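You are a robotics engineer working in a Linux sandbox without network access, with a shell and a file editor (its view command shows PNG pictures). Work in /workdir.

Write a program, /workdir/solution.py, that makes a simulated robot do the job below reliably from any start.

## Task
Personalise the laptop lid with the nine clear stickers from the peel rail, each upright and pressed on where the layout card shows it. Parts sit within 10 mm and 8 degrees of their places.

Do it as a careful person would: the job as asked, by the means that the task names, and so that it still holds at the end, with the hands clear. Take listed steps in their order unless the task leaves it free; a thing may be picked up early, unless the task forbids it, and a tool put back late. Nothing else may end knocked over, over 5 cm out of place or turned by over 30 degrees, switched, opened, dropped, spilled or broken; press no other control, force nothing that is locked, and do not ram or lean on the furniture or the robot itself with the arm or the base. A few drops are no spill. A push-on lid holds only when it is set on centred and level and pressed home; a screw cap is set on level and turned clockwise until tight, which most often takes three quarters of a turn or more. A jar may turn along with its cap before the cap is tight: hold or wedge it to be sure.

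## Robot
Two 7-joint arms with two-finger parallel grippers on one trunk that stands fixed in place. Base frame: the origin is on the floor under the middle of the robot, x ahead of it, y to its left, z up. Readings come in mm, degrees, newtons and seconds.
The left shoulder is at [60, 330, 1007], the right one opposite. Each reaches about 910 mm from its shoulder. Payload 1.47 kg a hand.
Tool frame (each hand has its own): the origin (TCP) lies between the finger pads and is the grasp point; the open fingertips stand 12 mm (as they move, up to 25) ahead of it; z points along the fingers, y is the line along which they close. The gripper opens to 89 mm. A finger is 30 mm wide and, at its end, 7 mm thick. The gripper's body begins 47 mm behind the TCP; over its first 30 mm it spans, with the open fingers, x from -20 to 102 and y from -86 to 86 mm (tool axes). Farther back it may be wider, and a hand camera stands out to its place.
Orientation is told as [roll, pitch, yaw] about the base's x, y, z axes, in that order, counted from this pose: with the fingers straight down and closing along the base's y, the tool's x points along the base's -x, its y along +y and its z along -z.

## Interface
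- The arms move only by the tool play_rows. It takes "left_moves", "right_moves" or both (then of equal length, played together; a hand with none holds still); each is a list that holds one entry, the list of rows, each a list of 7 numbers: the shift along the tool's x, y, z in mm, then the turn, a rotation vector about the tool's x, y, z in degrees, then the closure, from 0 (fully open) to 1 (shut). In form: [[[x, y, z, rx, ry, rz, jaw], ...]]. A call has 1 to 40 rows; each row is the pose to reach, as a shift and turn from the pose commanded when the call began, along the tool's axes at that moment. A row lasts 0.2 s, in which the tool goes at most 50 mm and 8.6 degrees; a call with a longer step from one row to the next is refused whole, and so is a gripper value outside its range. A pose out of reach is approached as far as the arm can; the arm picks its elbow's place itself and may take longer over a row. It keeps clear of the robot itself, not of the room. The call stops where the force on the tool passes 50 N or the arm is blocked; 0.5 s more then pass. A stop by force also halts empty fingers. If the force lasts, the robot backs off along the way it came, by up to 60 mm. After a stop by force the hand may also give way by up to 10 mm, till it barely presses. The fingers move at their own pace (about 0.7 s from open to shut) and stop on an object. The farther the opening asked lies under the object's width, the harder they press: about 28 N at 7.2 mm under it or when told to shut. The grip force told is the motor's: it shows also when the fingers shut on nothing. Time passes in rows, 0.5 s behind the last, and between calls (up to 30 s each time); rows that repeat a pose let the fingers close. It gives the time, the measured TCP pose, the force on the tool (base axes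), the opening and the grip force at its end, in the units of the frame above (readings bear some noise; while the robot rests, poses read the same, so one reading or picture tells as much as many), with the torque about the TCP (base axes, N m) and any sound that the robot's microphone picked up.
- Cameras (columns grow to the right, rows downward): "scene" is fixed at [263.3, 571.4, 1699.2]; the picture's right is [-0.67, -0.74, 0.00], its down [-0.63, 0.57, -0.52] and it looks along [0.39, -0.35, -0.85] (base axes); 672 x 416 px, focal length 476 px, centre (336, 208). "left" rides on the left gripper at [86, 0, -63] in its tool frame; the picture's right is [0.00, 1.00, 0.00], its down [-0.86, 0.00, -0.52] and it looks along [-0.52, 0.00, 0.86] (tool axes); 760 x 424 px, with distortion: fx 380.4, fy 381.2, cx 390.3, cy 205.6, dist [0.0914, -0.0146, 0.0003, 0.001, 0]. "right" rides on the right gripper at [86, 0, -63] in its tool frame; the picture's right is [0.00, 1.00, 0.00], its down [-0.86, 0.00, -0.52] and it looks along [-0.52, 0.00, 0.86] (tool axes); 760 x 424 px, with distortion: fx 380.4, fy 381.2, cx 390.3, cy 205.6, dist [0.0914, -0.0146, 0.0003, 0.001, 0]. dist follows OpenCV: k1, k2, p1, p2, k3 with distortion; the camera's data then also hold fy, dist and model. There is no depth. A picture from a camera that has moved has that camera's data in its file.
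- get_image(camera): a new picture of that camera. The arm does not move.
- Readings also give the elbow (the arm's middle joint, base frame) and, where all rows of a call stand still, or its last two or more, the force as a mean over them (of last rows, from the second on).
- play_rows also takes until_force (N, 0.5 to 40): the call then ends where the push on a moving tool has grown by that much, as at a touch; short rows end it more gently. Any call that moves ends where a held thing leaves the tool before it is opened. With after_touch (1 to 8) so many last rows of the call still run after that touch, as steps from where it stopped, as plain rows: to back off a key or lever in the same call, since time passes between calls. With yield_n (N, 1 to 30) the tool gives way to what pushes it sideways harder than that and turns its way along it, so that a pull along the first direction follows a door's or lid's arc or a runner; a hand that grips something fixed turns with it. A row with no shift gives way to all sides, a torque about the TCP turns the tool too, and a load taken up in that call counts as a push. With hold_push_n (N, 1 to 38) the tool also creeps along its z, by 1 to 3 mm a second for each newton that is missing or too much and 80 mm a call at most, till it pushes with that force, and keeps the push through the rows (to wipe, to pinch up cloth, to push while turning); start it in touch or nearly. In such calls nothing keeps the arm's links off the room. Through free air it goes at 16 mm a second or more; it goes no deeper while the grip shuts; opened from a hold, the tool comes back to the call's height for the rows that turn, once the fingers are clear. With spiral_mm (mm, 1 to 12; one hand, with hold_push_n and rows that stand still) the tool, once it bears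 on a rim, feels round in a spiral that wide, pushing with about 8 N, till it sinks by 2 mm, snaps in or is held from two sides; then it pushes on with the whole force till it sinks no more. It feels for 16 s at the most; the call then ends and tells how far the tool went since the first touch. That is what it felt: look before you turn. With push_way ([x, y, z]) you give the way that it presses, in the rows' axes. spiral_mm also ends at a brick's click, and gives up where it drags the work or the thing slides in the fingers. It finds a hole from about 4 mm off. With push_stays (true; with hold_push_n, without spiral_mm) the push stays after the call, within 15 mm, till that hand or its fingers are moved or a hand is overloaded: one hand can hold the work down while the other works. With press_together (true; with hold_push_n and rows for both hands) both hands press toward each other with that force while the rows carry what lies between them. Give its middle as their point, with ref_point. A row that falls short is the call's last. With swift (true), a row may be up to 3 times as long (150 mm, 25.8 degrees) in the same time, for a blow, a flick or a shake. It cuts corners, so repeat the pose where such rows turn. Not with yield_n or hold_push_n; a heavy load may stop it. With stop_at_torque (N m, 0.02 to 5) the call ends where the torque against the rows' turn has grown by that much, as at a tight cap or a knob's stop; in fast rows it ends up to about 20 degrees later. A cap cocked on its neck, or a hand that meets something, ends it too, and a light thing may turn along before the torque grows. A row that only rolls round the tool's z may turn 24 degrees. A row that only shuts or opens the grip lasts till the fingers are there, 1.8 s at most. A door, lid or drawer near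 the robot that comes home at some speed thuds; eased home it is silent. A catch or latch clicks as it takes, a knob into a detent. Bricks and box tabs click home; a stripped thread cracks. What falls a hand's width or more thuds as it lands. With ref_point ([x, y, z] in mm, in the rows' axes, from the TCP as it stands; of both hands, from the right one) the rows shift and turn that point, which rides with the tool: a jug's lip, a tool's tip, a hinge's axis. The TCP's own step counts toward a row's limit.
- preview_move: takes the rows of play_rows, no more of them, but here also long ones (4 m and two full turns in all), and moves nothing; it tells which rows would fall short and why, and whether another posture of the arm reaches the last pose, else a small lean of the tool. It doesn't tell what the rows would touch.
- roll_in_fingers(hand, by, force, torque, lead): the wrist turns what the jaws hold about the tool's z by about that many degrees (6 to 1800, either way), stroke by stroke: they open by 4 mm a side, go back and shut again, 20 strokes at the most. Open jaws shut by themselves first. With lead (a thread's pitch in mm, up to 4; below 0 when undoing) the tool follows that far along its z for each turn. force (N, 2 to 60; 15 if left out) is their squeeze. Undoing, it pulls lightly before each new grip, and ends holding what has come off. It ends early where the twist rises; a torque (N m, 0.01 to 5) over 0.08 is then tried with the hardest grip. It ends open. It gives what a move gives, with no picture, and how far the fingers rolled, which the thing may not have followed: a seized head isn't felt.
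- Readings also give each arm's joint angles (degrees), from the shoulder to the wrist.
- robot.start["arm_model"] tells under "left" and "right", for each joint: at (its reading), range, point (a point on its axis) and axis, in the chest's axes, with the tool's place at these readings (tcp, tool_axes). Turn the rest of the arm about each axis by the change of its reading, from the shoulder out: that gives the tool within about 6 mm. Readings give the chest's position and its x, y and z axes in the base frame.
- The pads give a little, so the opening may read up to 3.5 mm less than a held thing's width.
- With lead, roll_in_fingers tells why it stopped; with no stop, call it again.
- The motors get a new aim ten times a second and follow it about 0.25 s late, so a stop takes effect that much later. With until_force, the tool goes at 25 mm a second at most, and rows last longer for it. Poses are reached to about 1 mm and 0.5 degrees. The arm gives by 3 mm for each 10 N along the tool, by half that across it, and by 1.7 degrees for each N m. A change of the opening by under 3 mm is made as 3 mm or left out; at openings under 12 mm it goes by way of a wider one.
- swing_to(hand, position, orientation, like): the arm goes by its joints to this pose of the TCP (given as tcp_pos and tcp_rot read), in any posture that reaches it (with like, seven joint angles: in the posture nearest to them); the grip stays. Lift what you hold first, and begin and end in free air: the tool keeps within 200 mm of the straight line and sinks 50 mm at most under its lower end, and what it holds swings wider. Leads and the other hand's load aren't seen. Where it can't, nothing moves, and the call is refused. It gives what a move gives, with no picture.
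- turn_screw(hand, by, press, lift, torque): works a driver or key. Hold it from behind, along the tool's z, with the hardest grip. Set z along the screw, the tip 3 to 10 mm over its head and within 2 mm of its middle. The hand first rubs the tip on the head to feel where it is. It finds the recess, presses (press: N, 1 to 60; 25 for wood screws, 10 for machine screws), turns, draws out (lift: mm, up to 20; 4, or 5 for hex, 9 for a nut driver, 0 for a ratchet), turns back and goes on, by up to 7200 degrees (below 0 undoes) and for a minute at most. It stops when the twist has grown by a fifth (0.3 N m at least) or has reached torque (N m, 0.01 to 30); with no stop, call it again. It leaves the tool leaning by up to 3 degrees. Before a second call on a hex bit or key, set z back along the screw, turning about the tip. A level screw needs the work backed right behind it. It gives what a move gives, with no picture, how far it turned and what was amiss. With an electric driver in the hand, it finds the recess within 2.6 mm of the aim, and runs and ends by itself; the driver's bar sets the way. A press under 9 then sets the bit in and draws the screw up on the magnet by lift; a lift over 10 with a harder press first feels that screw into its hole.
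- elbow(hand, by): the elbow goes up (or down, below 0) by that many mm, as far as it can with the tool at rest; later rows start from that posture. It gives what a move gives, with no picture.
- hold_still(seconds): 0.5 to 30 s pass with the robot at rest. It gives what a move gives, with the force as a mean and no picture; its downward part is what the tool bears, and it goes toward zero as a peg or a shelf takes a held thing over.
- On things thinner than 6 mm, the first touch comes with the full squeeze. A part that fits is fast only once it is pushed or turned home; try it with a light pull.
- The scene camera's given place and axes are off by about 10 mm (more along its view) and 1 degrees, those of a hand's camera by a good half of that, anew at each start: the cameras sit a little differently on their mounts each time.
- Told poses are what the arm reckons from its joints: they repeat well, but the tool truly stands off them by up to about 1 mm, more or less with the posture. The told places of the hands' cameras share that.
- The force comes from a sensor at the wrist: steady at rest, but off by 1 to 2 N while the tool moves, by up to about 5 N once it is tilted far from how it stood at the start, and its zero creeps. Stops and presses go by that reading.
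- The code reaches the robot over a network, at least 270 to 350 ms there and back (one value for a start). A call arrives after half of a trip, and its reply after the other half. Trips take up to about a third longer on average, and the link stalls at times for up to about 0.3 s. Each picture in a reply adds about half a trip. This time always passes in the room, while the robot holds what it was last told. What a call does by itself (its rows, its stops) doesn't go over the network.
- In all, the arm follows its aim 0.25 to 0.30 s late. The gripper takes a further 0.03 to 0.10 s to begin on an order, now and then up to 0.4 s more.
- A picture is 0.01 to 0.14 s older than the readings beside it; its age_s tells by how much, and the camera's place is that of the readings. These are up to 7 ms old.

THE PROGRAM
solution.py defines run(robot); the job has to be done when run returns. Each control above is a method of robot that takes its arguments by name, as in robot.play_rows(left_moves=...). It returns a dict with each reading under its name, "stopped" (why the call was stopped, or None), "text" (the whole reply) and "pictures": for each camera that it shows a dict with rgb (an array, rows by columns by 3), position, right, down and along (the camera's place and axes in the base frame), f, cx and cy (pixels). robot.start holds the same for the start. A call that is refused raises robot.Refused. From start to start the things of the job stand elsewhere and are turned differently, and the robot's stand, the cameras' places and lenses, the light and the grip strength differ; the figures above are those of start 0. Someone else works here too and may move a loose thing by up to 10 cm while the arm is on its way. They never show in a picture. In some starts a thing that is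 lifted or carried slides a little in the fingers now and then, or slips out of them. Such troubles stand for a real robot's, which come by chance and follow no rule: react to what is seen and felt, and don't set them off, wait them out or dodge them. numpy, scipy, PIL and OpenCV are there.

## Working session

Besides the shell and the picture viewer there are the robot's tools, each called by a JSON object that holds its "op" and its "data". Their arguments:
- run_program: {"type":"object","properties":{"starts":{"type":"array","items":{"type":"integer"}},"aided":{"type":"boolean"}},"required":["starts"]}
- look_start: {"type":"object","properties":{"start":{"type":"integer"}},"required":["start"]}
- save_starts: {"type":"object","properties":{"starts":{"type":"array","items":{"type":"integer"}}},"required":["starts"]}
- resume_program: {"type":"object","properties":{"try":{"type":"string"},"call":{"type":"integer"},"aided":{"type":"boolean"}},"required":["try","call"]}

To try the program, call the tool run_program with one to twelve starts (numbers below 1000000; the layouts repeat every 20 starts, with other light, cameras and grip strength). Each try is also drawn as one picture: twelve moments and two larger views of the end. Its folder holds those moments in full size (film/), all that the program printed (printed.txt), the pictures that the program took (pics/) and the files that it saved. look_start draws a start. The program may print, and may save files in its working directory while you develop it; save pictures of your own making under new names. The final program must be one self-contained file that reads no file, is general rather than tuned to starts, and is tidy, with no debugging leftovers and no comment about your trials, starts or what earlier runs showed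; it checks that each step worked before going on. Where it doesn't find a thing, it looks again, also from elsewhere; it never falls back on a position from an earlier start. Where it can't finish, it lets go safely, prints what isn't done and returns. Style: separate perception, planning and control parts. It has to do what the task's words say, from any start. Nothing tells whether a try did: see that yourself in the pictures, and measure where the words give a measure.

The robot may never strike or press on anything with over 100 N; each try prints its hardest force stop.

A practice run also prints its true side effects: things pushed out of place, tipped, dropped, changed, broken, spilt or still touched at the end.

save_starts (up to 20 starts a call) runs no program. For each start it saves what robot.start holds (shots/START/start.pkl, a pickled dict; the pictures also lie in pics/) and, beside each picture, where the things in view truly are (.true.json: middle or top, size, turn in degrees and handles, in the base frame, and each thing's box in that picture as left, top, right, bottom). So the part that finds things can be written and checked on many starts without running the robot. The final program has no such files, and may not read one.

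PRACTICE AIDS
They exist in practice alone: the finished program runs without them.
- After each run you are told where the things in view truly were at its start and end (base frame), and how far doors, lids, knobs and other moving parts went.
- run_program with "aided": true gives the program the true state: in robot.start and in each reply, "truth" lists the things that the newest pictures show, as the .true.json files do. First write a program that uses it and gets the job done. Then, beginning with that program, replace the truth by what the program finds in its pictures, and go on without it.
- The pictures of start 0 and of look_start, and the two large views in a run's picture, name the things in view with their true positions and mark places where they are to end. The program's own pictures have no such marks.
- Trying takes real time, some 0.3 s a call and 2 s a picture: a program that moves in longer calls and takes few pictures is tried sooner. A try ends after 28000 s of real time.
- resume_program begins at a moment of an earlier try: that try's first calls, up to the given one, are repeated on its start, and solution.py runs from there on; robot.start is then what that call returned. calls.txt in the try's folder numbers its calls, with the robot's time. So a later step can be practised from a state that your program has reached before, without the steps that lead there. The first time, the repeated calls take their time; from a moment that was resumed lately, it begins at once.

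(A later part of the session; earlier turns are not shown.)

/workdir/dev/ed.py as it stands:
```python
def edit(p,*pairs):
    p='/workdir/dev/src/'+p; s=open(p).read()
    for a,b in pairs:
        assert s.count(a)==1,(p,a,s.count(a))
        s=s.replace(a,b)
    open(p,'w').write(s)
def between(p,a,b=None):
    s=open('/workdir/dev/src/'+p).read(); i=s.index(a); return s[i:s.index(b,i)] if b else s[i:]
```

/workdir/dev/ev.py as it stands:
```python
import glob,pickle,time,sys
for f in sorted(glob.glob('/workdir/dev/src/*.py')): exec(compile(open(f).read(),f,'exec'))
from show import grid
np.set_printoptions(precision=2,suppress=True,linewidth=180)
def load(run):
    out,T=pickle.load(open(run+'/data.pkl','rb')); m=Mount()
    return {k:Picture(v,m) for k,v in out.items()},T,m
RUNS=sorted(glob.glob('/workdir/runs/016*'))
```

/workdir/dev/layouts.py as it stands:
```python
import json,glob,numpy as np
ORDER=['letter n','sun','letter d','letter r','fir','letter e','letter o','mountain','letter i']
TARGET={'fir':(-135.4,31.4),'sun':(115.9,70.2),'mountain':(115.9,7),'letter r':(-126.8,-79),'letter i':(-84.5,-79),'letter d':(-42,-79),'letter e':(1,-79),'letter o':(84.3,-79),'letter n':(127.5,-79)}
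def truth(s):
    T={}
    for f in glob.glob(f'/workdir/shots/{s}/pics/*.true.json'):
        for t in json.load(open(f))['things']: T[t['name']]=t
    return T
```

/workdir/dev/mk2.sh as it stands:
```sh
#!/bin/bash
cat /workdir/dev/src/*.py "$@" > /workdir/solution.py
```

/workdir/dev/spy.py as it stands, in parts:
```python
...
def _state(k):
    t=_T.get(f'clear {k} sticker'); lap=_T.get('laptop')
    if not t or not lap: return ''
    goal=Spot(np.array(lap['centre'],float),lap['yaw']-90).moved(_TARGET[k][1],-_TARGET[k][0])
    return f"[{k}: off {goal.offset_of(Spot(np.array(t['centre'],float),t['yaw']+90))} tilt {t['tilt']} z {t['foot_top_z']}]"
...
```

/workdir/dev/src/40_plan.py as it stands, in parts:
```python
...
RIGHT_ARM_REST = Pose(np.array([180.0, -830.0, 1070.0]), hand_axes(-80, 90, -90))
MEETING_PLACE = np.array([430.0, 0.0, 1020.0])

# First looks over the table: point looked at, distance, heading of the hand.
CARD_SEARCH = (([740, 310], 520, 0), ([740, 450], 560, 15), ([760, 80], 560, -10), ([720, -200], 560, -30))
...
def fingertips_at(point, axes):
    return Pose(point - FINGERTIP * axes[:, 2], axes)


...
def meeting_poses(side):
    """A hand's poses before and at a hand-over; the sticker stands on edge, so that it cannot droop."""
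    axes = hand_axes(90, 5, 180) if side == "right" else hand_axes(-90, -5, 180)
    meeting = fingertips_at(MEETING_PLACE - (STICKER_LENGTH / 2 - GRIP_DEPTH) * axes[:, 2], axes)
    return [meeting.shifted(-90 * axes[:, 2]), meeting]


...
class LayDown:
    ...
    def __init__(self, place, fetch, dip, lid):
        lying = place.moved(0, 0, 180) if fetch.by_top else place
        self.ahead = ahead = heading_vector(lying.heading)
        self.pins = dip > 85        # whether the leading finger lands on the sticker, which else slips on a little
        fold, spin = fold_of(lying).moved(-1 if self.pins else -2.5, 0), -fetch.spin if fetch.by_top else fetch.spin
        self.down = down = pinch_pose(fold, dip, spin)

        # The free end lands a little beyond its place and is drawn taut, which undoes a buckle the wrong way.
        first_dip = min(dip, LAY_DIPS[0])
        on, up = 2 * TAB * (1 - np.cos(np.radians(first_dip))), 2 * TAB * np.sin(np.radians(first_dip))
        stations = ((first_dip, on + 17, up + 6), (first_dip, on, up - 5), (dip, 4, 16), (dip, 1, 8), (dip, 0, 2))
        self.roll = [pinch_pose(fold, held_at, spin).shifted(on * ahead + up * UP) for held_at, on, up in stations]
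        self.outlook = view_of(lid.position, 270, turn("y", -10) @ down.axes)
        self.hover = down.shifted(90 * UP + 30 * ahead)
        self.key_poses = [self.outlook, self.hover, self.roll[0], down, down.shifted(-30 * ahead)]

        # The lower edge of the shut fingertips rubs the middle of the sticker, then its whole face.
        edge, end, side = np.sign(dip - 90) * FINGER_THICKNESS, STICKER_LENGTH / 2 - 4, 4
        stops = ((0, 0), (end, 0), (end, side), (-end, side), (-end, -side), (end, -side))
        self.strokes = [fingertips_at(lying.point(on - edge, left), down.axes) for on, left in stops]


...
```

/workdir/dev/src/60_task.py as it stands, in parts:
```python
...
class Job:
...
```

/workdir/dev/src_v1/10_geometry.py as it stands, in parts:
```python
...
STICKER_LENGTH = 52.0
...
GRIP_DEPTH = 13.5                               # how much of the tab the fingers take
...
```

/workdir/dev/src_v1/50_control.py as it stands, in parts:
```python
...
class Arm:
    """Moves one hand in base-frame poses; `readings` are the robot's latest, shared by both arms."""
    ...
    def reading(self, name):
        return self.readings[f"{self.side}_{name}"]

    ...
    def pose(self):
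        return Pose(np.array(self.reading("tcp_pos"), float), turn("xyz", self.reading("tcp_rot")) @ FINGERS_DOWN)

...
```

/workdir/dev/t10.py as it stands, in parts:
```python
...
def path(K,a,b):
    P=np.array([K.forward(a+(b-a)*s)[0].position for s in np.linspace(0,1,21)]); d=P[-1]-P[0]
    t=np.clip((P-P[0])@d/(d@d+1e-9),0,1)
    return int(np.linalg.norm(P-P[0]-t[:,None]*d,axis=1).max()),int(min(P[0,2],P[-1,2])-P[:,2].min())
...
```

View /tmp/m.png

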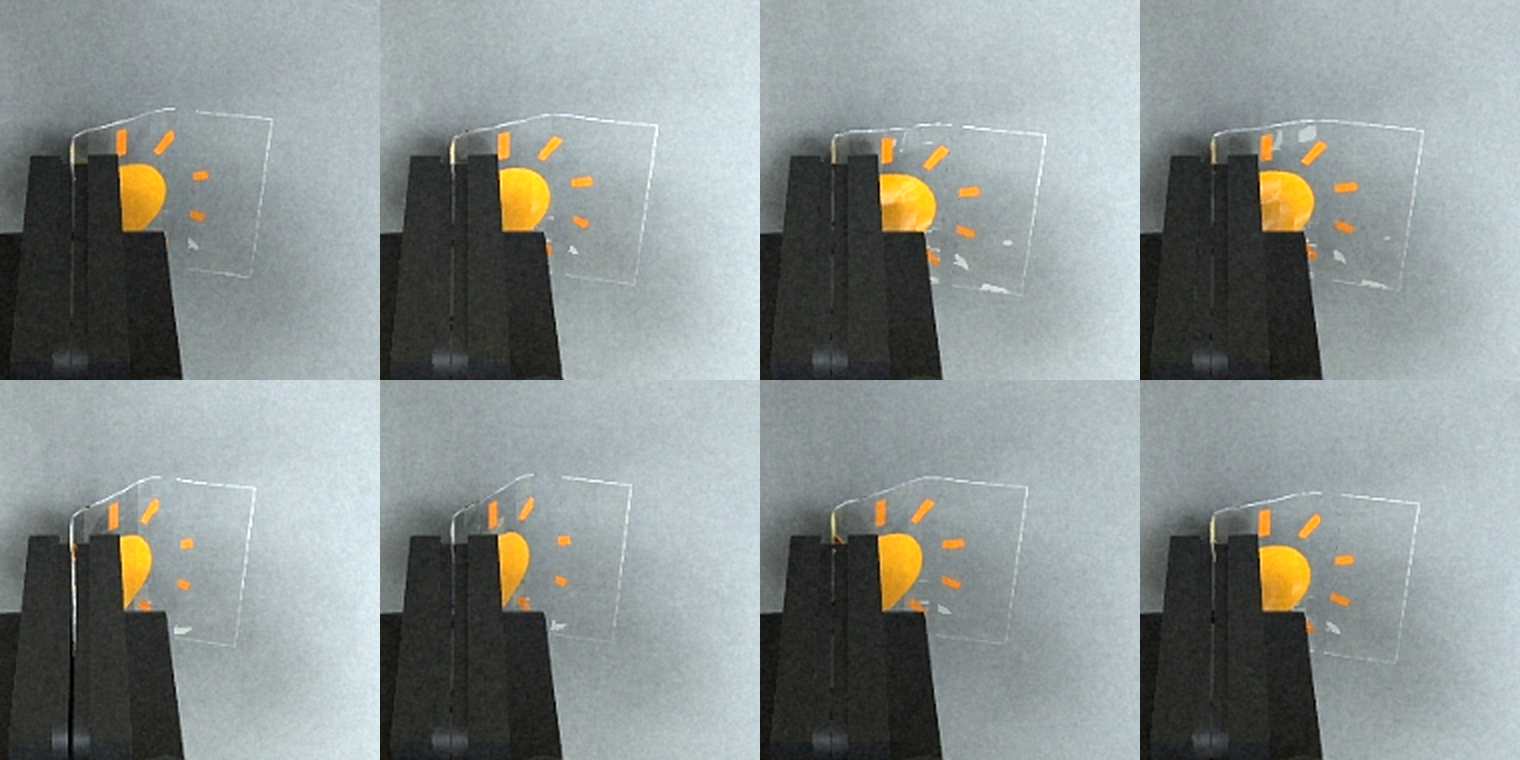

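```bash
cd /workdir/dev; cat > /tmp/fix.py <<'EOF'
import sys; sys.path.insert(0,'/workdir/dev')
from ed import edit,between
edit('40_plan.py',
 ("# The free end lands a little beyond its place and is drawn taut, which undoes a buckle the wrong way.",
  "# The free end lands a little beyond its place and is drawn back, since slack film jams under the fingers."),
 ("stations = ((first_dip, on + 17, up + 6), (first_dip, on, up - 5), (dip, 4, 16), (dip, 1, 8), (dip, 0, 2))",
  "stations = ((first_dip, on + 18, up + 6), (first_dip, on + 3, up - 5), (dip, 4, 11), (dip, 0, 2))"))
edit('40_plan.py',
 ("""    meeting = fingertips_at(MEETING_PLACE - (STICKER_LENGTH / 2 - GRIP_DEPTH) * axes[:, 2], axes)
""","""    meeting = fingertips_at(MEETING_PLACE - HAND_OVER_GAP / 2 * axes[:, 2], axes)
"""),
 ("MEETING_PLACE = np.array([430.0, 0.0, 1020.0])\n","MEETING_PLACE = np.array([430.0, 0.0, 1020.0])\nHAND_OVER_GAP = 26.5                    # between the two hands' fingertips, so that each holds one tab\n"))
EOF
python3 /tmp/fix.py
sed -i 's/^TRIALS=.*/TRIALS=[("new",0,100)]*4+[("new",2,100)]*4+[("new",2,105)]*2+[("new",4,100)]*2+[("new",dz,dip) for dz in (-3,-6,-9) for dip in (95,105)]+[("old",2,100)]*3/' e24.py; ./mk2.sh oldlay.py e24.py
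```

```text
(no output)
```

{"op": "resume_program", "data": {"try": "038_start307", "call": 60, "aided": true}}

```text
start 307: the program ran to its end; ended at 349 s after 107 calls; force stops 0; side effects: cut sun is still touched; picture: runs/047_start307/film.png
truly, at the start (base frame, mm): laptop middle [695.0, 335.0, 753.0], turned 90.0 degrees; clear letter n sticker middle [599.0, 70.0, 810.0], turned -89.0 degrees; clear sun sticker middle [599.0, 20.0, 810.0], turned -89.0 degrees; clear letter d sticker middle [600.0, -30.0, 810.0], turned -89.0 degrees; clear letter r sticker middle [601.0, -80.0, 810.0], turned -89.0 degrees; clear fir sticker middle [601.0, -130.0, 810.0], turned -89.0 degrees; clear letter e sticker middle [602.0, -180.0, 810.0], turned -89.0 degrees; clear letter o sticker middle [603.0, -230.0, 810.0], turned -89.0 degrees; clear mountain sticker middle [604.0, -280.0, 810.0], turned -89.0 degrees; clear letter i sticker middle [604.0, -330.0, 810.0], turned -89.0 degrees; laptop lid middle [696.0, 335.0, 772.0], turned to -0.0 degrees (shut 0.0, open 100.0); motorbike sticker middle [716.0, 357.0, 778.0], turned -81.0 degrees; printer power button middle [876.0, 36.0, 913.0], slid to -0.0 (shut 0.0, open 2.0); printer copy button middle [894.0, 14.0, 913.0], slid to -0.0 (shut 0.0, open 2.0); sticker peel rail middle [639.0, -130.0, 775.0], turned -89.0 degrees; printer scan button middle [911.0, -8.0, 913.0], slid to -0.0 (shut 0.0, open 2.0)
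truly, at the end (base frame, mm): laptop middle [695.0, 335.0, 753.0], turned 90.0 degrees; clear letter n sticker middle [599.0, 70.0, 810.0], turned -89.0 degrees; clear sun sticker middle [744.0, 219.0, 862.0], turned -90.0 degrees; clear letter d sticker middle [600.0, -30.0, 810.0], turned -89.0 degrees; clear letter r sticker middle [601.0, -80.0, 810.0], turned -89.0 degrees; clear fir sticker middle [601.0, -130.0, 810.0], turned -89.0 degrees; clear letter e sticker middle [602.0, -180.0, 810.0], turned -89.0 degrees; clear letter o sticker middle [603.0, -230.0, 810.0], turned -89.0 degrees; clear mountain sticker middle [604.0, -280.0, 810.0], turned -89.0 degrees; clear letter i sticker middle [604.0, -330.0, 810.0], turned -89.0 degrees; laptop lid middle [696.0, 335.0, 772.0], turned to -0.0 degrees (shut 0.0, open 100.0); motorbike sticker middle [716.0, 357.0, 778.0], turned -81.0 degrees; printer power button middle [876.0, 36.0, 913.0], slid to -0.0 (shut 0.0, open 2.0); backing paper scrap middle [911.0, 257.0, 740.0], its own corners [[863.0, 249.0, 740.0], [883.0, 227.0, 740.0], [916.0, 221.0, 740.0], [927.0, 299.0, 740.0]], 100% lying open; printer tray extension middle [944.0, 194.0, 766.0], slid to 0.0 (shut 0.0, open 82.0); printer paper flap middle [940.0, 176.0, 763.0], turned to 90.0 degrees (shut 0.0, open 90.0)
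truly, parts that move: laptop lid turns from 0 (shut) to 100 (open) degrees: -0 at the start, -0 to -0 on the way, -0 at the end; printer power button slides from 0 (shut) to 2 (open) mm: -0 at the start, -0 to -0 on the way, -0 at the end; printer copy button slides from 0 (shut) to 2 (open) mm: -0 at the start, -0 to -0 on the way, -0 at the end; printer scan button slides from 0 (shut) to 2 (open) mm: -0 at the start, -0 to -0 on the way, -0 at the end; printer paper flap turns from 0 (shut) to 90 (open) degrees: 90 at the start, 90 to 90 on the way, 90 at the end; printer tray extension slides from 0 (shut) to 82 (open) mm: 0 at the start, 0 to 0 on the way, 0 at the end
```

```bash
cd /workdir/runs/047_start307; grep -v '^$' printed.txt | cut -c1-200
```

```text
new 0 100 | off [ 1.  -0.1  4.6] F [1.5, -0.3, 2.9] c [759.0, 220.0, 791.0] tilt 30 [777.0, 804.0] 
new 0 100 | off [1.1 0.6 3.4] F [0.1, 0.1, 0.3] c [759.0, 221.0, 790.0] tilt 25 [777.0, 802.0] 
new 0 100 | off [-0.3  0.   3.7] F [-0.1, 0.0, 0.1] c [757.0, 220.0, 790.0] tilt 24 [777.0, 802.0] 
new 0 100 | off [1.1 0.3 2.6] F [0.2, -0.1, 0.2] c [758.0, 221.0, 789.0] tilt 22 [777.0, 801.0] 
new 2 100 | off [0.4 0.6 1.8] F [0.0, 0.1, 0.2] c [758.0, 221.0, 790.0] tilt 25 [777.0, 802.0] 
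new 2 100 | off [ 0.5 -0.4  2.9] F [0.2, -0.1, 0.1] c [758.0, 220.0, 790.0] tilt 28 [777.0, 803.0] 
new 2 100 | off [-0.4  0.1  2.3] F [0.1, 0.3, 0.2] c [757.0, 219.0, 790.0] tilt 27 [777.0, 803.0] 
new 2 100 | off [ 0.6 -0.3  2.5] F [-0.2, 0.4, 0.2] c [758.0, 219.0, 790.0] tilt 26 [777.0, 803.0] 
new 2 105 | off [0.9 0.  1.4] F [0.0, 0.2, 0.4] c [758.0, 219.0, 790.0] tilt 24 [777.0, 802.0] 
new 2 105 | off [-0.5 -0.2  1.9] F [-0.2, 0.1, 0.4] c [757.0, 219.0, 790.0] tilt 26 [777.0, 802.0] 
new 4 100 | off [-0.5  0.6  2.1] F [0.0, -0.1, 0.3] c [758.0, 220.0, 791.0] tilt 34 [777.0, 805.0] 
new 4 100 | off [ 0.6 -0.6  1.9] F [0.0, -0.1, 0.2] c [759.0, 218.0, 791.0] tilt 32 [777.0, 804.0] 
new -3 95 | off [-4.   0.5 10.2] F [-0.3, -0.1, 0.2] c [755.0, 220.0, 792.0] tilt 36 [777.0, 806.0] 
new -3 105 | off [-4.  -0.1 11.2] F [0.2, 0.1, 0.5] c [754.0, 219.0, 792.0] tilt 41 [777.0, 806.0] 
new -6 95 | off [-3.6  0.3 10.9] F [-0.1, -0.2, 0.3] c [754.0, 219.0, 790.0] tilt 28 [777.0, 803.0] 
new -6 105 | off [-4.  -0.2 12. ] F [-0.2, -0.2, 0.0] c [754.0, 219.0, 790.0] tilt 30 [777.0, 803.0] 
new -9 95 | off [-4.2  0.3 10.9] F [0.4, 0.3, 0.2] c [753.0, 219.0, 788.0] tilt 14 [777.0, 799.0] 
new -9 105 | off [-4.1  0.1 10.4] F [-0.5, 0.3, 0.2] c [753.0, 218.0, 788.0] tilt 14 [777.0, 799.0] 
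old 2 100 | off [-0.5  0.3  1.2] F [-0.2, 0.0, 0.4] c [757.0, 218.0, 789.0] tilt 22 [777.0, 801.0] 
old 2 100 | off [0.6 0.3 2.2] F [-0.2, 0.0, 0.3] c [758.0, 219.0, 790.0] tilt 28 [777.0, 803.0] 
old 2 100 | off [1.1 0.  5.6] F [0.4, -0.1, 5.9] c [761.0, 218.0, 793.0] tilt 49 [777.0, 808.0] 
```

```bash
cd /workdir/dev; ./mk2.sh; cat t9.py | head -40; timeout 560 python3 t9.py 2>&1 | tail -24 | cut -c1-220
```

```text
from ev import *
from layouts import *
st=pickle.load(open('/workdir/shots/0/start.pkl','rb')); K={s:Kinematics(st,s) for s in('left','right')}
print([K[s].posture(meeting_poses(s)) for s in K])
for s in range(20):
    T=truth(s); t=time.time()
    rail=Spot(np.array(T['sticker peel rail']['centre'])*[1,1,0]+810*UP,T['sticker peel rail']['yaw']+90)
    lap=Spot(np.array(T['laptop']['centre'])*[1,1,0]+777.5*UP,T['laptop']['yaw']-90); lid=lap.moved(20.5,22); o=[]
    for i,k in enumerate(ORDER):
        place=lap.moved(TARGET[k][1],-TARGET[k][0])
        try:
            f=plan_fetch(K,rail.moved(-38,200-50*i),place,lid,()); w=plan_lay_down(K['left'],place,f,lid,LAY_DIPS+MAKESHIFT_LAY_DIPS)
            o.append(f"{f.side[0]}{f.dip}{'+' if f.spin>0 else '-'}{np.degrees(np.arctan2(-w.hover.axes[2,2],w.hover.axes[:,2]@w.ahead)):.0f}")
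        except Trouble as e: o.append('NONE')
    print(s,lap.position[:2],rail.position[:2],' '.join(o),round(time.time()-t),flush=True)
[array([   1.95,    5.23,  -10.48,  141.51,   86.17,   99.63, -146.68]), array([   4.93,   -4.76,  -11.49,  141.26,   81.16,   90.16, -136.83])]
0 [645. 335.] [ 628. -111.] l30+95 r30+95 l30+95 l30+95 l30+95 l30+95 l30+95 l30+95 l30+95 3
1 [695. 285.] [ 693. -179.] l30+95 r30+100 l30+95 l30+95 r30+95 l30+95 l30+95 r30+95 r30+95 6
2 [645. 235.] [ 611. -207.] l30+95 r30+95 l30+95 l30+95 l30+95 l30+95 l30+95 r30+95 r30+95 4
3 [695. 335.] [ 638. -166.] l30+95 r30+100 l30+95 l30+95 r30+95 l30+95 l30+95 l30+92 l30+95 6
4 [645. 185.] [ 574. -244.] l30+95 r30+95 l30+95 l30+95 l30+95 l30+95 l42+95 r30+95 r30+95 4
5 [645. 335.] [ 601. -110.] l30+95 r30+95 l30+95 l30+95 l30+95 l30+95 l30+95 l30+95 l30+95 3
6 [695. 285.] [ 631. -185.] l30+95 r30+100 l30+95 l30+95 r30+95 l30+95 r30+95 r30+95 r30+95 6
7 [695. 335.] [ 639. -130.] l30+95 r30+100 l30+95 l30+95 r30+95 l30+95 l30+95 l30+92 r30+95 6
8 [645. 335.] [ 520. -136.] l30+95 r30+95 l30+95 l30+95 l30+95 l30+95 l42+95 r30+95 r42+95 3
9 [596. 273.] [ 581. -212.] l30+95 l30+95 l30+95 l30+95 l30+95 l30+95 l30+95 l42+95 r30+95 2
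10 [695. 285.] [ 648. -166.] l30+95 r30+100 l30+95 l30+95 r30+95 l30+95 l30+95 l30+92 r30+95 5
11 [645. 335.] [ 573. -146.] l30+95 r30+95 l30+95 l30+95 l30+95 l30+95 l42+95 l42+95 r30+95 3
12 [645. 285.] [ 616. -150.] l30+95 r30+95 l30+95 l30+95 l30+95 l30+95 l30+95 l30+95 l30+95 3
13 [695. 335.] [ 625. -164.] l30+95 r30+100 l30+95 l30+95 r30+95 l30+95 l30+95 l30+92 r30+95 5
14 [695. 285.] [ 653. -177.] l30+95 r30+100 l30+95 l30+95 r30+95 l30+95 r30+95 r30+95 r30+95 6
15 [695. 335.] [ 625. -155.] l30+95 r30+100 l30+95 l30+95 r30+95 l30+95 l30+95 l30+92 r30+95 5
16 [695. 235.] [ 664. -229.] l30+95 r30+105 l30+95 l30+95 r30+95 l30+95 l30+95 r30+95 r30+95 6
17 [645. 335.] [ 565. -144.] l30+95 r30+95 l30+95 l30+95 l30+95 l30+95 l30+95 l42+95 r30+95 3
18 [695. 285.] [ 618. -213.] l30+95 r30+100 l30+95 l30+95 r30+95 l30+95 l30+95 l42+92 r30+95 6
19 [695. 335.] [ 613. -117.] l30+95 r30+100 l30+95 l30+95 r30+95 l30+95 l30+95 l30+92 l30+95 6
```

```bash
cd /workdir/dev; cat > e25.py <<'EOF'

_pr=Arm.press
def _press(self,*a,**k):
    f=_sys._getframe(1)
    if f.f_code.co_name=='touch_down':
        w=f.f_locals['way']
        print('##   rolled',round(float((self.pose.position-w.down.position)[2]),1),self.reading('wrist_force'),_state(_JOB[0]._m))
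    return _pr(self,*a,**k)
Arm.press=_press
_td=Job.touch_down
def _touch(self,way):
    r=_td(self,way)
    if not r: print('##   TROUBLE touch_down rejected',self.left.pose.position-way.down.position,self.left.reading('wrist_force'))
    return r
Job.touch_down=_touch
EOF
./mk2.sh spy.py e25.py
```

```text
(no output)
```

{"op": "run_program", "data": {"starts": [310,311,313,314,316,318,319,329], "aided": true}}

```text
start 310: the program ran to its end; ended at 676 s after 318 calls; force stops 1, the hardest at 50 N; side effects: none; picture: runs/048_start310/film.png
truly, at the start (base frame, mm): laptop middle [695.0, 285.0, 753.0], turned 90.0 degrees; clear letter n sticker middle [634.0, 37.0, 810.0], turned -97.0 degrees; clear sun sticker middle [628.0, -13.0, 810.0], turned -97.0 degrees; clear letter d sticker middle [622.0, -62.0, 810.0], turned -97.0 degrees; clear letter r sticker middle [616.0, -112.0, 810.0], turned -97.0 degrees; clear fir sticker middle [610.0, -162.0, 810.0], turned -97.0 degrees; clear letter e sticker middle [604.0, -211.0, 810.0], turned -97.0 degrees; clear letter o sticker middle [598.0, -261.0, 810.0], turned -97.0 degrees; clear mountain sticker middle [593.0, -310.0, 810.0], turned -97.0 degrees; clear letter i sticker middle [587.0, -360.0, 810.0], turned -97.0 degrees; sticker peel rail middle [648.0, -166.0, 775.0], turned -97.0 degrees
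truly, at the end (base frame, mm): laptop middle [695.0, 285.0, 753.0], turned 90.0 degrees; clear letter n sticker middle [615.0, 159.0, 778.0], turned -90.0 degrees; clear sun sticker middle [766.0, 172.0, 778.0], turned -90.0 degrees; clear letter d sticker middle [615.0, 329.0, 778.0], turned -90.0 degrees; clear letter r sticker middle [615.0, 413.0, 778.0], turned -90.0 degrees; clear fir sticker middle [727.0, 422.0, 778.0], turned -90.0 degrees; clear letter e sticker middle [615.0, 285.0, 778.0], turned -90.0 degrees; clear letter o sticker middle [616.0, 201.0, 778.0], turned -90.0 degrees; clear mountain sticker middle [700.0, 170.0, 778.0], turned -90.0 degrees; clear letter i sticker middle [617.0, 371.0, 778.0], turned -90.0 degrees; laptop lid middle [696.0, 285.0, 772.0], turned to -0.0 degrees (shut 0.0, open 100.0); motorbike sticker middle [716.0, 307.0, 778.0], turned -81.0 degrees; printer tray extension middle [944.0, 144.0, 766.0], slid to 0.0 (shut 0.0, open 82.0); printer paper flap middle [940.0, 126.0, 763.0], turned to 90.0 degrees (shut 0.0, open 90.0); backing paper scrap middle [911.0, 207.0, 740.0], its own corners [[863.0, 199.0, 740.0], [883.0, 177.0, 740.0], [916.0, 171.0, 740.0], [927.0, 249.0, 740.0]], 100% lying open; layout card middle [925.0, 390.0, 829.0], turned -88.0 degrees
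truly, parts that move: laptop lid turns from 0 (shut) to 100 (open) degrees: -0 at the start, -0 to -0 on the way, -0 at the end; printer tray extension slides from 0 (shut) to 82 (open) mm: 0 at the start, 0 to 0 on the way, 0 at the end; printer paper flap turns from 0 (shut) to 90 (open) degrees: 90 at the start, 90 to 90 on the way, 90 at the end; printer power button slides from 0 (shut) to 2 (open) mm: -0 at the start, -0 to -0 on the way, -0 at the end; printer copy button slides from 0 (shut) to 2 (open) mm: -0 at the start, -0 to -0 on the way, -0 at the end; printer scan button slides from 0 (shut) to 2 (open) mm: -0 at the start, -0 to -0 on the way, -0 at the end; printer test button slides from 0 (shut) to 2 (open) mm: -0 at the start, -0 to -0 on the way, -0 at the end

start 311: the program ran to its end; ended at 622 s after 304 calls; force stops 0; side effects: none; picture: runs/048_start311/film.png
truly, at the start (base frame, mm): laptop middle [645.0, 335.0, 753.0], turned 90.0 degrees; clear letter n sticker middle [519.0, 50.0, 810.0], turned -85.0 degrees; clear sun sticker middle [523.0, 1.0, 810.0], turned -85.0 degrees; clear letter d sticker middle [527.0, -49.0, 810.0], turned -85.0 degrees; clear letter r sticker middle [531.0, -99.0, 810.0], turned -85.0 degrees; clear fir sticker middle [535.0, -149.0, 810.0], turned -85.0 degrees; clear letter e sticker middle [539.0, -199.0, 810.0], turned -85.0 degrees; clear letter o sticker middle [543.0, -249.0, 810.0], turned -85.0 degrees; clear mountain sticker middle [548.0, -298.0, 810.0], turned -85.0 degrees; clear letter i sticker middle [552.0, -348.0, 810.0], turned -85.0 degrees; sticker peel rail middle [573.0, -146.0, 775.0], turned -85.0 degrees; laptop lid middle [646.0, 335.0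, 772.0], turned to -0.0 degrees (shut 0.0, open 100.0); motorbike sticker middle [666.0, 357.0, 778.0], turned -81.0 degrees; printer power button middle [826.0, 36.0, 913.0], slid to -0.0 (shut 0.0, open 2.0)
truly, at the end (base frame, mm): laptop middle [645.0, 335.0, 753.0], turned 90.0 degrees; clear letter n sticker middle [566.0, 208.0, 778.0], turned -90.0 degrees; clear sun sticker middle [718.0, 223.0, 778.0], turned -90.0 degrees; clear letter d sticker middle [566.0, 379.0, 778.0], turned -90.0 degrees; clear letter r sticker middle [567.0, 462.0, 778.0], turned -90.0 degrees; clear fir sticker middle [676.0, 471.0, 778.0], turned -90.0 degrees; clear letter e sticker middle [566.0, 336.0, 778.0], turned -90.0 degrees; clear letter o sticker middle [567.0, 253.0, 778.0], turned -90.0 degrees; clear mountain sticker middle [651.0, 221.0, 778.0], turned -90.0 degrees; clear letter i sticker middle [568.0, 420.0, 778.0], turned -90.0 degrees; laptop lid middle [646.0, 335.0, 772.0], turned to -0.0 degrees (shut 0.0, open 100.0); motorbike sticker middle [666.0, 357.0, 778.0], turned -81.0 degrees; printer power button middle [826.0, 36.0, 913.0], slid to -0.0 (shut 0.0, open 2.0); printer copy button middle [844.0, 14.0, 913.0], slid to -0.0 (shut 0.0, open 2.0)
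truly, parts that move: laptop lid turns from 0 (shut) to 100 (open) degrees: -0 at the start, -0 to -0 on the way, -0 at the end; printer power button slides from 0 (shut) to 2 (open) mm: -0 at the start, -0 to -0 on the way, -0 at the end; printer tray extension slides from 0 (shut) to 82 (open) mm: 0 at the start, 0 to 0 on the way, 0 at the end; printer paper flap turns from 0 (shut) to 90 (open) degrees: 90 at the start, 90 to 90 on the way, 90 at the end; printer copy button slides from 0 (shut) to 2 (open) mm: -0 at the start, -0 to -0 on the way, -0 at the end; printer scan button slides from 0 (shut) to 2 (open) mm: -0 at the start, -0 to -0 on the way, -0 at the end

start 313: the program ran to its end; ended at 699 s after 336 calls; force stops 1, the hardest at 50 N; side effects: none; picture: runs/048_start313/film.png
truly, at the start (base frame, mm): laptop middle [695.0, 335.0, 753.0], turned 90.0 degrees; clear letter n sticker middle [585.0, 35.0, 810.0], turned -89.0 degrees; clear sun sticker middle [586.0, -15.0, 810.0], turned -89.0 degrees; clear letter d sticker middle [586.0, -65.0, 810.0], turned -89.0 degrees; clear letter r sticker middle [587.0, -114.0, 810.0], turned -89.0 degrees; clear fir sticker middle [587.0, -164.0, 810.0], turned -89.0 degrees; clear letter e sticker middle [588.0, -214.0, 810.0], turned -89.0 degrees; clear letter o sticker middle [588.0, -264.0, 810.0], turned -89.0 degrees; clear mountain sticker middle [589.0, -314.0, 810.0], turned -89.0 degrees; clear letter i sticker middle [589.0, -364.0, 810.0], turned -89.0 degrees; laptop lid middle [696.0, 335.0, 772.0], turned to -0.0 degrees (shut 0.0, open 100.0); motorbike sticker middle [716.0, 357.0, 778.0], turned -81.0 degrees; sticker peel rail middle [625.0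, -164.0, 775.0], turned -89.0 degrees
truly, at the end (base frame, mm): laptop middle [696.0, 334.0, 753.0], turned 90.0 degrees; clear letter n sticker middle [616.0, 208.0, 778.0], turned -91.0 degrees; clear sun sticker middle [779.0, 220.0, 778.0], turned -94.0 degrees; clear letter d sticker middle [616.0, 379.0, 778.0], turned -90.0 degrees; clear letter r sticker middle [616.0, 463.0, 778.0], turned -90.0 degrees; clear fir sticker middle [723.0, 472.0, 778.0], turned -89.0 degrees; clear letter e sticker middle [619.0, 334.0, 778.0], turned -90.0 degrees; clear letter o sticker middle [616.0, 253.0, 778.0], turned -90.0 degrees; clear mountain sticker middle [701.0, 219.0, 778.0], turned -90.0 degrees; clear letter i sticker middle [618.0, 420.0, 778.0], turned -90.0 degrees; laptop lid middle [697.0, 334.0, 772.0], turned to -0.0 degrees (shut 0.0, open 100.0); motorbike sticker middle [716.0, 357.0, 778.0], turned -81.0 degrees; printer paper flap middle [940.0, 176.0, 763.0], turned to 90.0 degrees (shut 0.0, open 90.0); printer tray extension middle [944.0, 194.0, 766.0], slid to 0.0 (shut 0.0, open 82.0); backing paper scrap middle [911.0, 257.0, 740.0], its own corners [[863.0, 249.0, 740.0], [883.0, 227.0, 740.0], [916.0, 221.0, 740.0], [927.0, 299.0, 740.0]], 100% lying open; printer pickup roller middle [980.0, 30.0, 783.0], turned to 0.0 degrees (shut 0.0, open 360.0)
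truly, parts that move: laptop lid turns from 0 (shut) to 100 (open) degrees: -0 at the start, -0 to -0 on the way, -0 at the end; printer tray extension slides from 0 (shut) to 82 (open) mm: 0 at the start, 0 to 0 on the way, 0 at the end; printer paper flap turns from 0 (shut) to 90 (open) degrees: 90 at the start, 90 to 90 on the way, 90 at the end; printer power button slides from 0 (shut) to 2 (open) mm: -0 at the start, -0 to -0 on the way, -0 at the end; printer copy button slides from 0 (shut) to 2 (open) mm: -0 at the start, -0 to -0 on the way, -0 at the end; printer scan button slides from 0 (shut) to 2 (open) mm: -0 at the start, -0 to -0 on the way, -0 at the end; printer pickup roller turns from 0 (shut) to 360 (open) degrees: 0 at the start, 0 to 0 on the way, 0 at the end; printer test button slides from 0 (shut) to 2 (open) mm: -0 at the start, -0 to -0 on the way, -0 at the end

start 314: the program ran to its end; ended at 741 s after 343 calls; force stops 0; side effects: none; picture: runs/048_start314/film.png
truly, at the start (base frame, mm): laptop middle [695.0, 285.0, 753.0], turned 90.0 degrees; clear letter n sticker middle [576.0, 11.0, 810.0], turned -78.0 degrees; clear sun sticker middle [586.0, -38.0, 810.0], turned -78.0 degrees; clear letter d sticker middle [596.0, -87.0, 810.0], turned -78.0 degrees; clear letter r sticker middle [606.0, -136.0, 810.0], turned -78.0 degrees; clear fir sticker middle [616.0, -185.0, 810.0], turned -78.0 degrees; clear letter e sticker middle [626.0, -234.0, 810.0], turned -78.0 degrees; clear letter o sticker middle [636.0, -283.0, 810.0], turned -78.0 degrees; clear mountain sticker middle [646.0, -332.0, 810.0], turned -78.0 degrees; clear letter i sticker middle [656.0, -381.0, 810.0], turned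 -78.0 degrees
truly, at the end (base frame, mm): laptop middle [695.0, 285.0, 753.0], turned 90.0 degrees; clear letter n sticker middle [616.0, 158.0, 778.0], turned -90.0 degrees; clear sun sticker middle [766.0, 169.0, 778.0], turned -90.0 degrees; clear letter d sticker middle [616.0, 328.0, 778.0], turned -90.0 degrees; clear letter r sticker middle [616.0, 412.0, 778.0], turned -90.0 degrees; clear fir sticker middle [728.0, 421.0, 778.0], turned -90.0 degrees; clear letter e sticker middle [616.0, 284.0, 778.0], turned -90.0 degrees; clear letter o sticker middle [617.0, 202.0, 778.0], turned -90.0 degrees; clear mountain sticker middle [702.0, 169.0, 778.0], turned -90.0 degrees; clear letter i sticker middle [618.0, 368.0, 778.0], turned -91.0 degrees; motorbike sticker middle [716.0, 307.0, 778.0], turned -81.0 degrees; laptop lid middle [696.0, 285.0, 772.0], turned to -0.0 degrees (shut 0.0, open 100.0)
truly, parts that move: laptop lid turns from 0 (shut) to 100 (open) degrees: -0 at the start, -0 to -0 on the way, -0 at the end; printer tray extension slides from 0 (shut) to 82 (open) mm: 0 at the start, 0 to 0 on the way, 0 at the end; printer paper flap turns from 0 (shut) to 90 (open) degrees: 90 at the start, 90 to 90 on the way, 90 at the end; printer power button slides from 0 (shut) to 2 (open) mm: -0 at the start, -0 to -0 on the way, -0 at the end; printer paper guide slides from 0 (shut) to 108 (open) mm: 0 at the start, 0 to 0 on the way, 0 at the end; printer copy button slides from 0 (shut) to 2 (open) mm: -0 at the start, -0 to -0 on the way, -0 at the end; printer scan button slides from 0 (shut) to 2 (open) mm: -0 at the start, -0 to -0 on the way, -0 at the end; printer test button slides from 0 (shut) to 2 (open) mm: -0 at the start, -0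 to -0 on the way, -0 at the end

start 316: the program ran to its end; ended at 712 s after 331 calls; force stops 0; side effects: none; picture: runs/048_start316/film.png
truly, at the start (base frame, mm): laptop middle [695.0, 235.0, 753.0], turned 90.0 degrees; clear letter n sticker middle [650.0, -26.0, 810.0], turned -96.0 degrees; clear sun sticker middle [644.0, -76.0, 810.0], turned -96.0 degrees; clear letter d sticker middle [638.0, -126.0, 810.0], turned -96.0 degrees; clear letter r sticker middle [633.0, -175.0, 810.0], turned -96.0 degrees; clear fir sticker middle [627.0, -225.0, 810.0], turned -96.0 degrees; clear letter e sticker middle [621.0, -275.0, 810.0], turned -96.0 degrees; clear letter o sticker middle [616.0, -324.0, 810.0], turned -96.0 degrees; clear mountain sticker middle [610.0, -374.0, 810.0], turned -96.0 degrees; clear letter i sticker middle [604.0, -424.0, 810.0], turned -96.0 degrees; laptop lid middle [696.0, 235.0, 772.0], turned to -0.0 degrees (shut 0.0, open 100.0); motorbike sticker middle [716.0, 257.0, 778.0], turned -81.0 degrees; sticker peel rail middle [664.0, -229.0, 775.0], turned -96.0 degrees
truly, at the end (base frame, mm): laptop middle [695.0, 235.0, 753.0], turned 90.0 degrees; clear letter n sticker middle [619.0, 108.0, 778.0], turned -90.0 degrees; clear sun sticker middle [767.0, 121.0, 778.0], turned -90.0 degrees; clear letter d sticker middle [616.0, 278.0, 778.0], turned -90.0 degrees; clear letter r sticker middle [616.0, 362.0, 778.0], turned -90.0 degrees; clear fir sticker middle [726.0, 372.0, 778.0], turned -90.0 degrees; clear letter e sticker middle [615.0, 234.0, 778.0], turned -90.0 degrees; clear letter o sticker middle [615.0, 152.0, 778.0], turned -90.0 degrees; clear mountain sticker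 middle [702.0, 119.0, 778.0], turned -90.0 degrees; clear letter i sticker middle [619.0, 318.0, 778.0], turned -90.0 degrees; laptop lid middle [696.0, 235.0, 772.0], turned to -0.0 degrees (shut 0.0, open 100.0); motorbike sticker middle [716.0, 257.0, 778.0], turned -81.0 degrees; printer power button middle [876.0, -64.0, 913.0], slid to -0.0 (shut 0.0, open 2.0)
truly, parts that move: laptop lid turns from 0 (shut) to 100 (open) degrees: -0 at the start, -0 to -0 on the way, -0 at the end; printer tray extension slides from 0 (shut) to 82 (open) mm: 0 at the start, 0 to 0 on the way, 0 at the end; printer paper flap turns from 0 (shut) to 90 (open) degrees: 90 at the start, 90 to 90 on the way, 90 at the end; printer power button slides from 0 (shut) to 2 (open) mm: -0 at the start, -0 to -0 on the way, -0 at the end; printer copy button slides from 0 (shut) to 2 (open) mm: -0 at the start, -0 to -0 on the way, -0 at the end; printer scan button slides from 0 (shut) to 2 (open) mm: -0 at the start, -0 to -0 on the way, -0 at the end; printer test button slides from 0 (shut) to 2 (open) mm: -0 at the start, -0 to -0 on the way, -0 at the end

start 318: the program ran to its end; ended at 726 s after 332 calls; force stops 0; side effects: none; picture: runs/048_start318/film.png
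truly, at the start (base frame, mm): laptop middle [695.0, 285.0, 753.0], turned 90.0 degrees; clear letter n sticker middle [611.0, -10.0, 810.0], turned -99.0 degrees; clear sun sticker middle [604.0, -59.0, 810.0], turned -99.0 degrees; clear letter d sticker middle [596.0, -109.0, 810.0], turned -99.0 degrees; clear letter r sticker middle [588.0, -158.0, 810.0], turned -99.0 degrees; clear fir sticker middle [581.0, -208.0, 810.0], turned -99.0 degrees; clear letter e sticker middle [573.0, -257.0, 810.0], turned -99.0 degrees; clear letter o sticker middle [565.0, -307.0, 810.0], turned -99.0 degrees; clear mountain sticker middle [558.0, -356.0, 810.0], turned -99.0 degrees; clear letter i sticker middle [550.0, -405.0, 810.0], turned -99.0 degrees; laptop lid middle [696.0, 285.0, 772.0], turned to -0.0 degrees (shut 0.0, open 100.0); motorbike sticker middle [716.0, 307.0, 778.0], turned -81.0 degrees; sticker peel rail middle [618.0, -213.0, 775.0], turned -99.0 degrees
truly, at the end (base frame, mm): laptop middle [695.0, 285.0, 753.0], turned 90.0 degrees; clear letter n sticker middle [615.0, 157.0, 778.0], turned -90.0 degrees; clear sun sticker middle [769.0, 168.0, 778.0], turned -90.0 degrees; clear letter d sticker middle [617.0, 329.0, 778.0], turned -90.0 degrees; clear letter r sticker middle [617.0, 413.0, 778.0], turned -90.0 degrees; clear fir sticker middle [728.0, 418.0, 778.0], turned -90.0 degrees; clear letter e sticker middle [616.0, 286.0, 778.0], turned -91.0 degrees; clear letter o sticker middle [617.0, 203.0, 778.0], turned -91.0 degrees; clear mountain sticker middle [704.0, 167.0, 778.0], turned -90.0 degrees; clear letter i sticker middle [619.0, 367.0, 778.0], turned -90.0 degrees; laptop lid middle [696.0, 285.0, 772.0], turned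 to -0.0 degrees (shut 0.0, open 100.0); motorbike sticker middle [716.0, 307.0, 778.0], turned -81.0 degrees; printer tray extension middle [944.0, 144.0, 766.0], slid to 0.0 (shut 0.0, open 82.0); printer paper flap middle [940.0, 126.0, 763.0], turned to 90.0 degrees (shut 0.0, open 90.0); backing paper scrap middle [911.0, 207.0, 740.0], its own corners [[863.0, 199.0, 740.0], [883.0, 177.0, 740.0], [916.0, 171.0, 740.0], [927.0, 249.0, 740.0]], 100% lying open; layout card middle [914.0, 394.0, 829.0], turned -93.0 degrees
truly, parts that move: laptop lid turns from 0 (shut) to 100 (open) degrees: -0 at the start, -0 to -0 on the way, -0 at the end; printer tray extension slides from 0 (shut) to 82 (open) mm: 0 at the start, 0 to 0 on the way, 0 at the end; printer paper flap turns from 0 (shut) to 90 (open) degrees: 90 at the start, 90 to 90 on the way, 90 at the end; printer power button slides from 0 (shut) to 2 (open) mm: -0 at the start, -0 to -0 on the way, -0 at the end; printer copy button slides from 0 (shut) to 2 (open) mm: -0 at the start, -0 to -0 on the way, -0 at the end; printer scan button slides from 0 (shut) to 2 (open) mm: -0 at the start, -0 to -0 on the way, -0 at the end; printer test button slides from 0 (shut) to 2 (open) mm: -0 at the start, -0 to -0 on the way, -0 at the end

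start 319: the program ran to its end; ended at 205 s after 95 calls; force stops 0; side effects: cut sun is still touched; picture: runs/048_start319/film.png
truly, at the start (base frame, mm): laptop middle [695.0, 335.0, 753.0], turned 90.0 degrees; clear letter n sticker middle [607.0, 87.0, 810.0], turned -99.0 degrees; clear sun sticker middle [599.0, 37.0, 810.0], turned -99.0 degrees; clear letter d sticker middle [592.0, -12.0, 810.0], turned -99.0 degrees; clear letter r sticker middle [584.0, -61.0, 810.0], turned -99.0 degrees; clear fir sticker middle [576.0, -111.0, 810.0], turned -99.0 degrees; clear letter e sticker middle [569.0, -160.0, 810.0], turned -99.0 degrees; clear letter o sticker middle [561.0, -210.0, 810.0], turned -99.0 degrees; clear mountain sticker middle [553.0, -259.0, 810.0], turned -99.0 degrees; clear letter i sticker middle [545.0, -308.0, 810.0], turned -99.0 degrees; sticker peel rail middle [613.0, -117.0, 775.0], turned -99.0 degrees; laptop lid middle [696.0, 335.0, 772.0], turned to -0.0 degrees (shut 0.0, open 100.0); motorbike sticker middle [716.0, 357.0, 778.0], turned -81.0 degrees
truly, at the end (base frame, mm): laptop middle [695.0, 335.0, 753.0], turned 90.0 degrees; clear letter n sticker middle [607.0, 87.0, 810.0], turned -99.0 degrees; clear sun sticker middle [590.0, 36.0, 919.0], turned -98.0 degrees; clear letter d sticker middle [592.0, -12.0, 810.0], turned -99.0 degrees; clear letter r sticker middle [584.0, -61.0, 810.0], turned -99.0 degrees; clear fir sticker middle [576.0, -111.0, 810.0], turned -99.0 degrees; clear letter e sticker middle [569.0, -160.0, 810.0], turned -99.0 degrees; clear letter o sticker middle [561.0, -210.0, 810.0], turned -99.0 degrees; clear mountain sticker middle [553.0,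 -259.0, 810.0], turned -99.0 degrees; clear letter i sticker middle [545.0, -308.0, 810.0], turned -99.0 degrees; sticker peel rail middle [613.0, -117.0, 775.0], turned -99.0 degrees; printer power button middle [876.0, 36.0, 913.0], slid to -0.0 (shut 0.0, open 2.0); printer copy button middle [894.0, 14.0, 913.0], slid to -0.0 (shut 0.0, open 2.0); printer scan button middle [911.0, -8.0, 913.0], slid to -0.0 (shut 0.0, open 2.0); laptop lid middle [696.0, 335.0, 772.0], turned to -0.0 degrees (shut 0.0, open 100.0); printer test button middle [928.0, -30.0, 913.0], slid to -0.0 (shut 0.0, open 2.0)
truly, parts that move: laptop lid turns from 0 (shut) to 100 (open) degrees: -0 at the start, -0 to -0 on the way, -0 at the end; printer tray extension slides from 0 (shut) to 82 (open) mm: 0 at the start, 0 to 0 on the way, 0 at the end; printer paper flap turns from 0 (shut) to 90 (open) degrees: 90 at the start, 90 to 90 on the way, 90 at the end; printer power button slides from 0 (shut) to 2 (open) mm: -0 at the start, -0 to -0 on the way, -0 at the end; printer copy button slides from 0 (shut) to 2 (open) mm: -0 at the start, -0 to -0 on the way, -0 at the end; printer scan button slides from 0 (shut) to 2 (open) mm: -0 at the start, -0 to -0 on the way, -0 at the end; printer test button slides from 0 (shut) to 2 (open) mm: -0 at the start, -0 to -0 on the way, -0 at the end

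start 329: the program ran to its end; ended at 671 s after 325 calls; force stops 0; side effects: none; picture: runs/048_start329/film.png
truly, at the start (base frame, mm): laptop middle [596.0, 273.0, 753.0], turned -89.0 degrees; clear letter n sticker middle [578.0, -8.0, 810.0], turned -100.0 degrees; clear sun sticker middle [569.0, -57.0, 810.0], turned -100.0 degrees; clear letter d sticker middle [561.0, -107.0, 810.0], turned -100.0 degrees; clear letter r sticker middle [552.0, -156.0, 810.0], turned -100.0 degrees; clear fir sticker middle [544.0, -205.0, 810.0], turned -100.0 degrees; clear letter e sticker middle [535.0, -255.0, 810.0], turned -100.0 degrees; clear letter o sticker middle [527.0, -304.0, 810.0], turned -100.0 degrees; clear mountain sticker middle [518.0, -353.0, 810.0], turned -100.0 degrees; clear letter i sticker middle [510.0, -402.0, 810.0], turned -100.0 degrees; sticker peel rail middle [581.0, -212.0, 775.0], turned -100.0 degrees; motorbike sticker middle [576.0, 250.0, 778.0], turned 100.0 degrees; laptop lid middle [595.0, 273.0, 772.0], turned to -0.0 degrees (shut 0.0, open 100.0); backing of the hello sticker middle [772.0, -210.0, 740.0], turned -77.0 degrees; clear hello sticker middle [774.0, -219.0, 740.0], turned -77.0 degrees; backing of the explore sticker middle [762.0, -372.0, 740.0], turned -97.0 degrees
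truly, at the end (base frame, mm): laptop middle [600.0, 272.0, 753.0], turned -88.0 degrees; clear letter n sticker middle [676.0, 401.0, 778.0], turned 92.0 degrees; clear sun sticker middle [526.0, 382.0, 778.0], turned 92.0 degrees; clear letter d sticker middle [763.0, 240.0, 741.0], turned 124.0 degrees; clear letter r sticker middle [685.0, 147.0, 778.0], turned 92.0 degrees; clear fir sticker middle [574.0, 132.0, 778.0], turned 92.0 degrees; clear letter e sticker middle [680.0, 274.0, 778.0], turned 92.0 degrees; clear letter o sticker middle [677.0, 357.0, 778.0], turned 92.0 degrees; clear mountain sticker middle [590.0, 386.0, 778.0], turned 92.0 degrees; clear letter i sticker middle [681.0, 190.0, 778.0], turned 92.0 degrees; motorbike sticker middle [581.0, 249.0, 778.0], turned 101.0 degrees; laptop lid middle [599.0, 272.0, 772.0], turned to -0.0 degrees (shut 0.0, open 100.0); printer power button middle [826.0, -14.0, 913.0], slid to -0.0 (shut 0.0, open 2.0); printer copy button middle [844.0, -36.0, 913.0], slid to -0.0 (shut 0.0, open 2.0); printer scan button middle [861.0, -58.0, 913.0], slid to -0.0 (shut 0.0, open 2.0); printer test button middle [878.0, -80.0, 913.0], slid to -0.0 (shut 0.0, open 2.0)
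truly, parts that move: laptop lid turns from 0 (shut) to 100 (open) degrees: -0 at the start, -0 to 0.1 on the way, -0 at the end; printer power button slides from 0 (shut) to 2 (open) mm: -0 at the start, -0 to -0 on the way, -0 at the end; printer copy button slides from 0 (shut) to 2 (open) mm: -0 at the start, -0 to -0 on the way, -0 at the end; printer tray extension slides from 0 (shut) to 82 (open) mm: 0 at the start, 0 to 0 on the way, 0 at the end; printer paper flap turns from 0 (shut) to 90 (open) degrees: 90 at the start, 90 to 90 on the way, 90 at the end; printer scan button slides from 0 (shut) to 2 (open) mm: -0 at the start, -0 to -0 on the way, -0 at the end; printer test button slides from 0 (shut) to 2 (open) mm: -0 at the start, -0 to -0 on the way, -0 at the end; printer stop button slides from 0 (shut) to 2 (open) mm: -0 at the start, -0 to -0 on the way, -0 at the end
```

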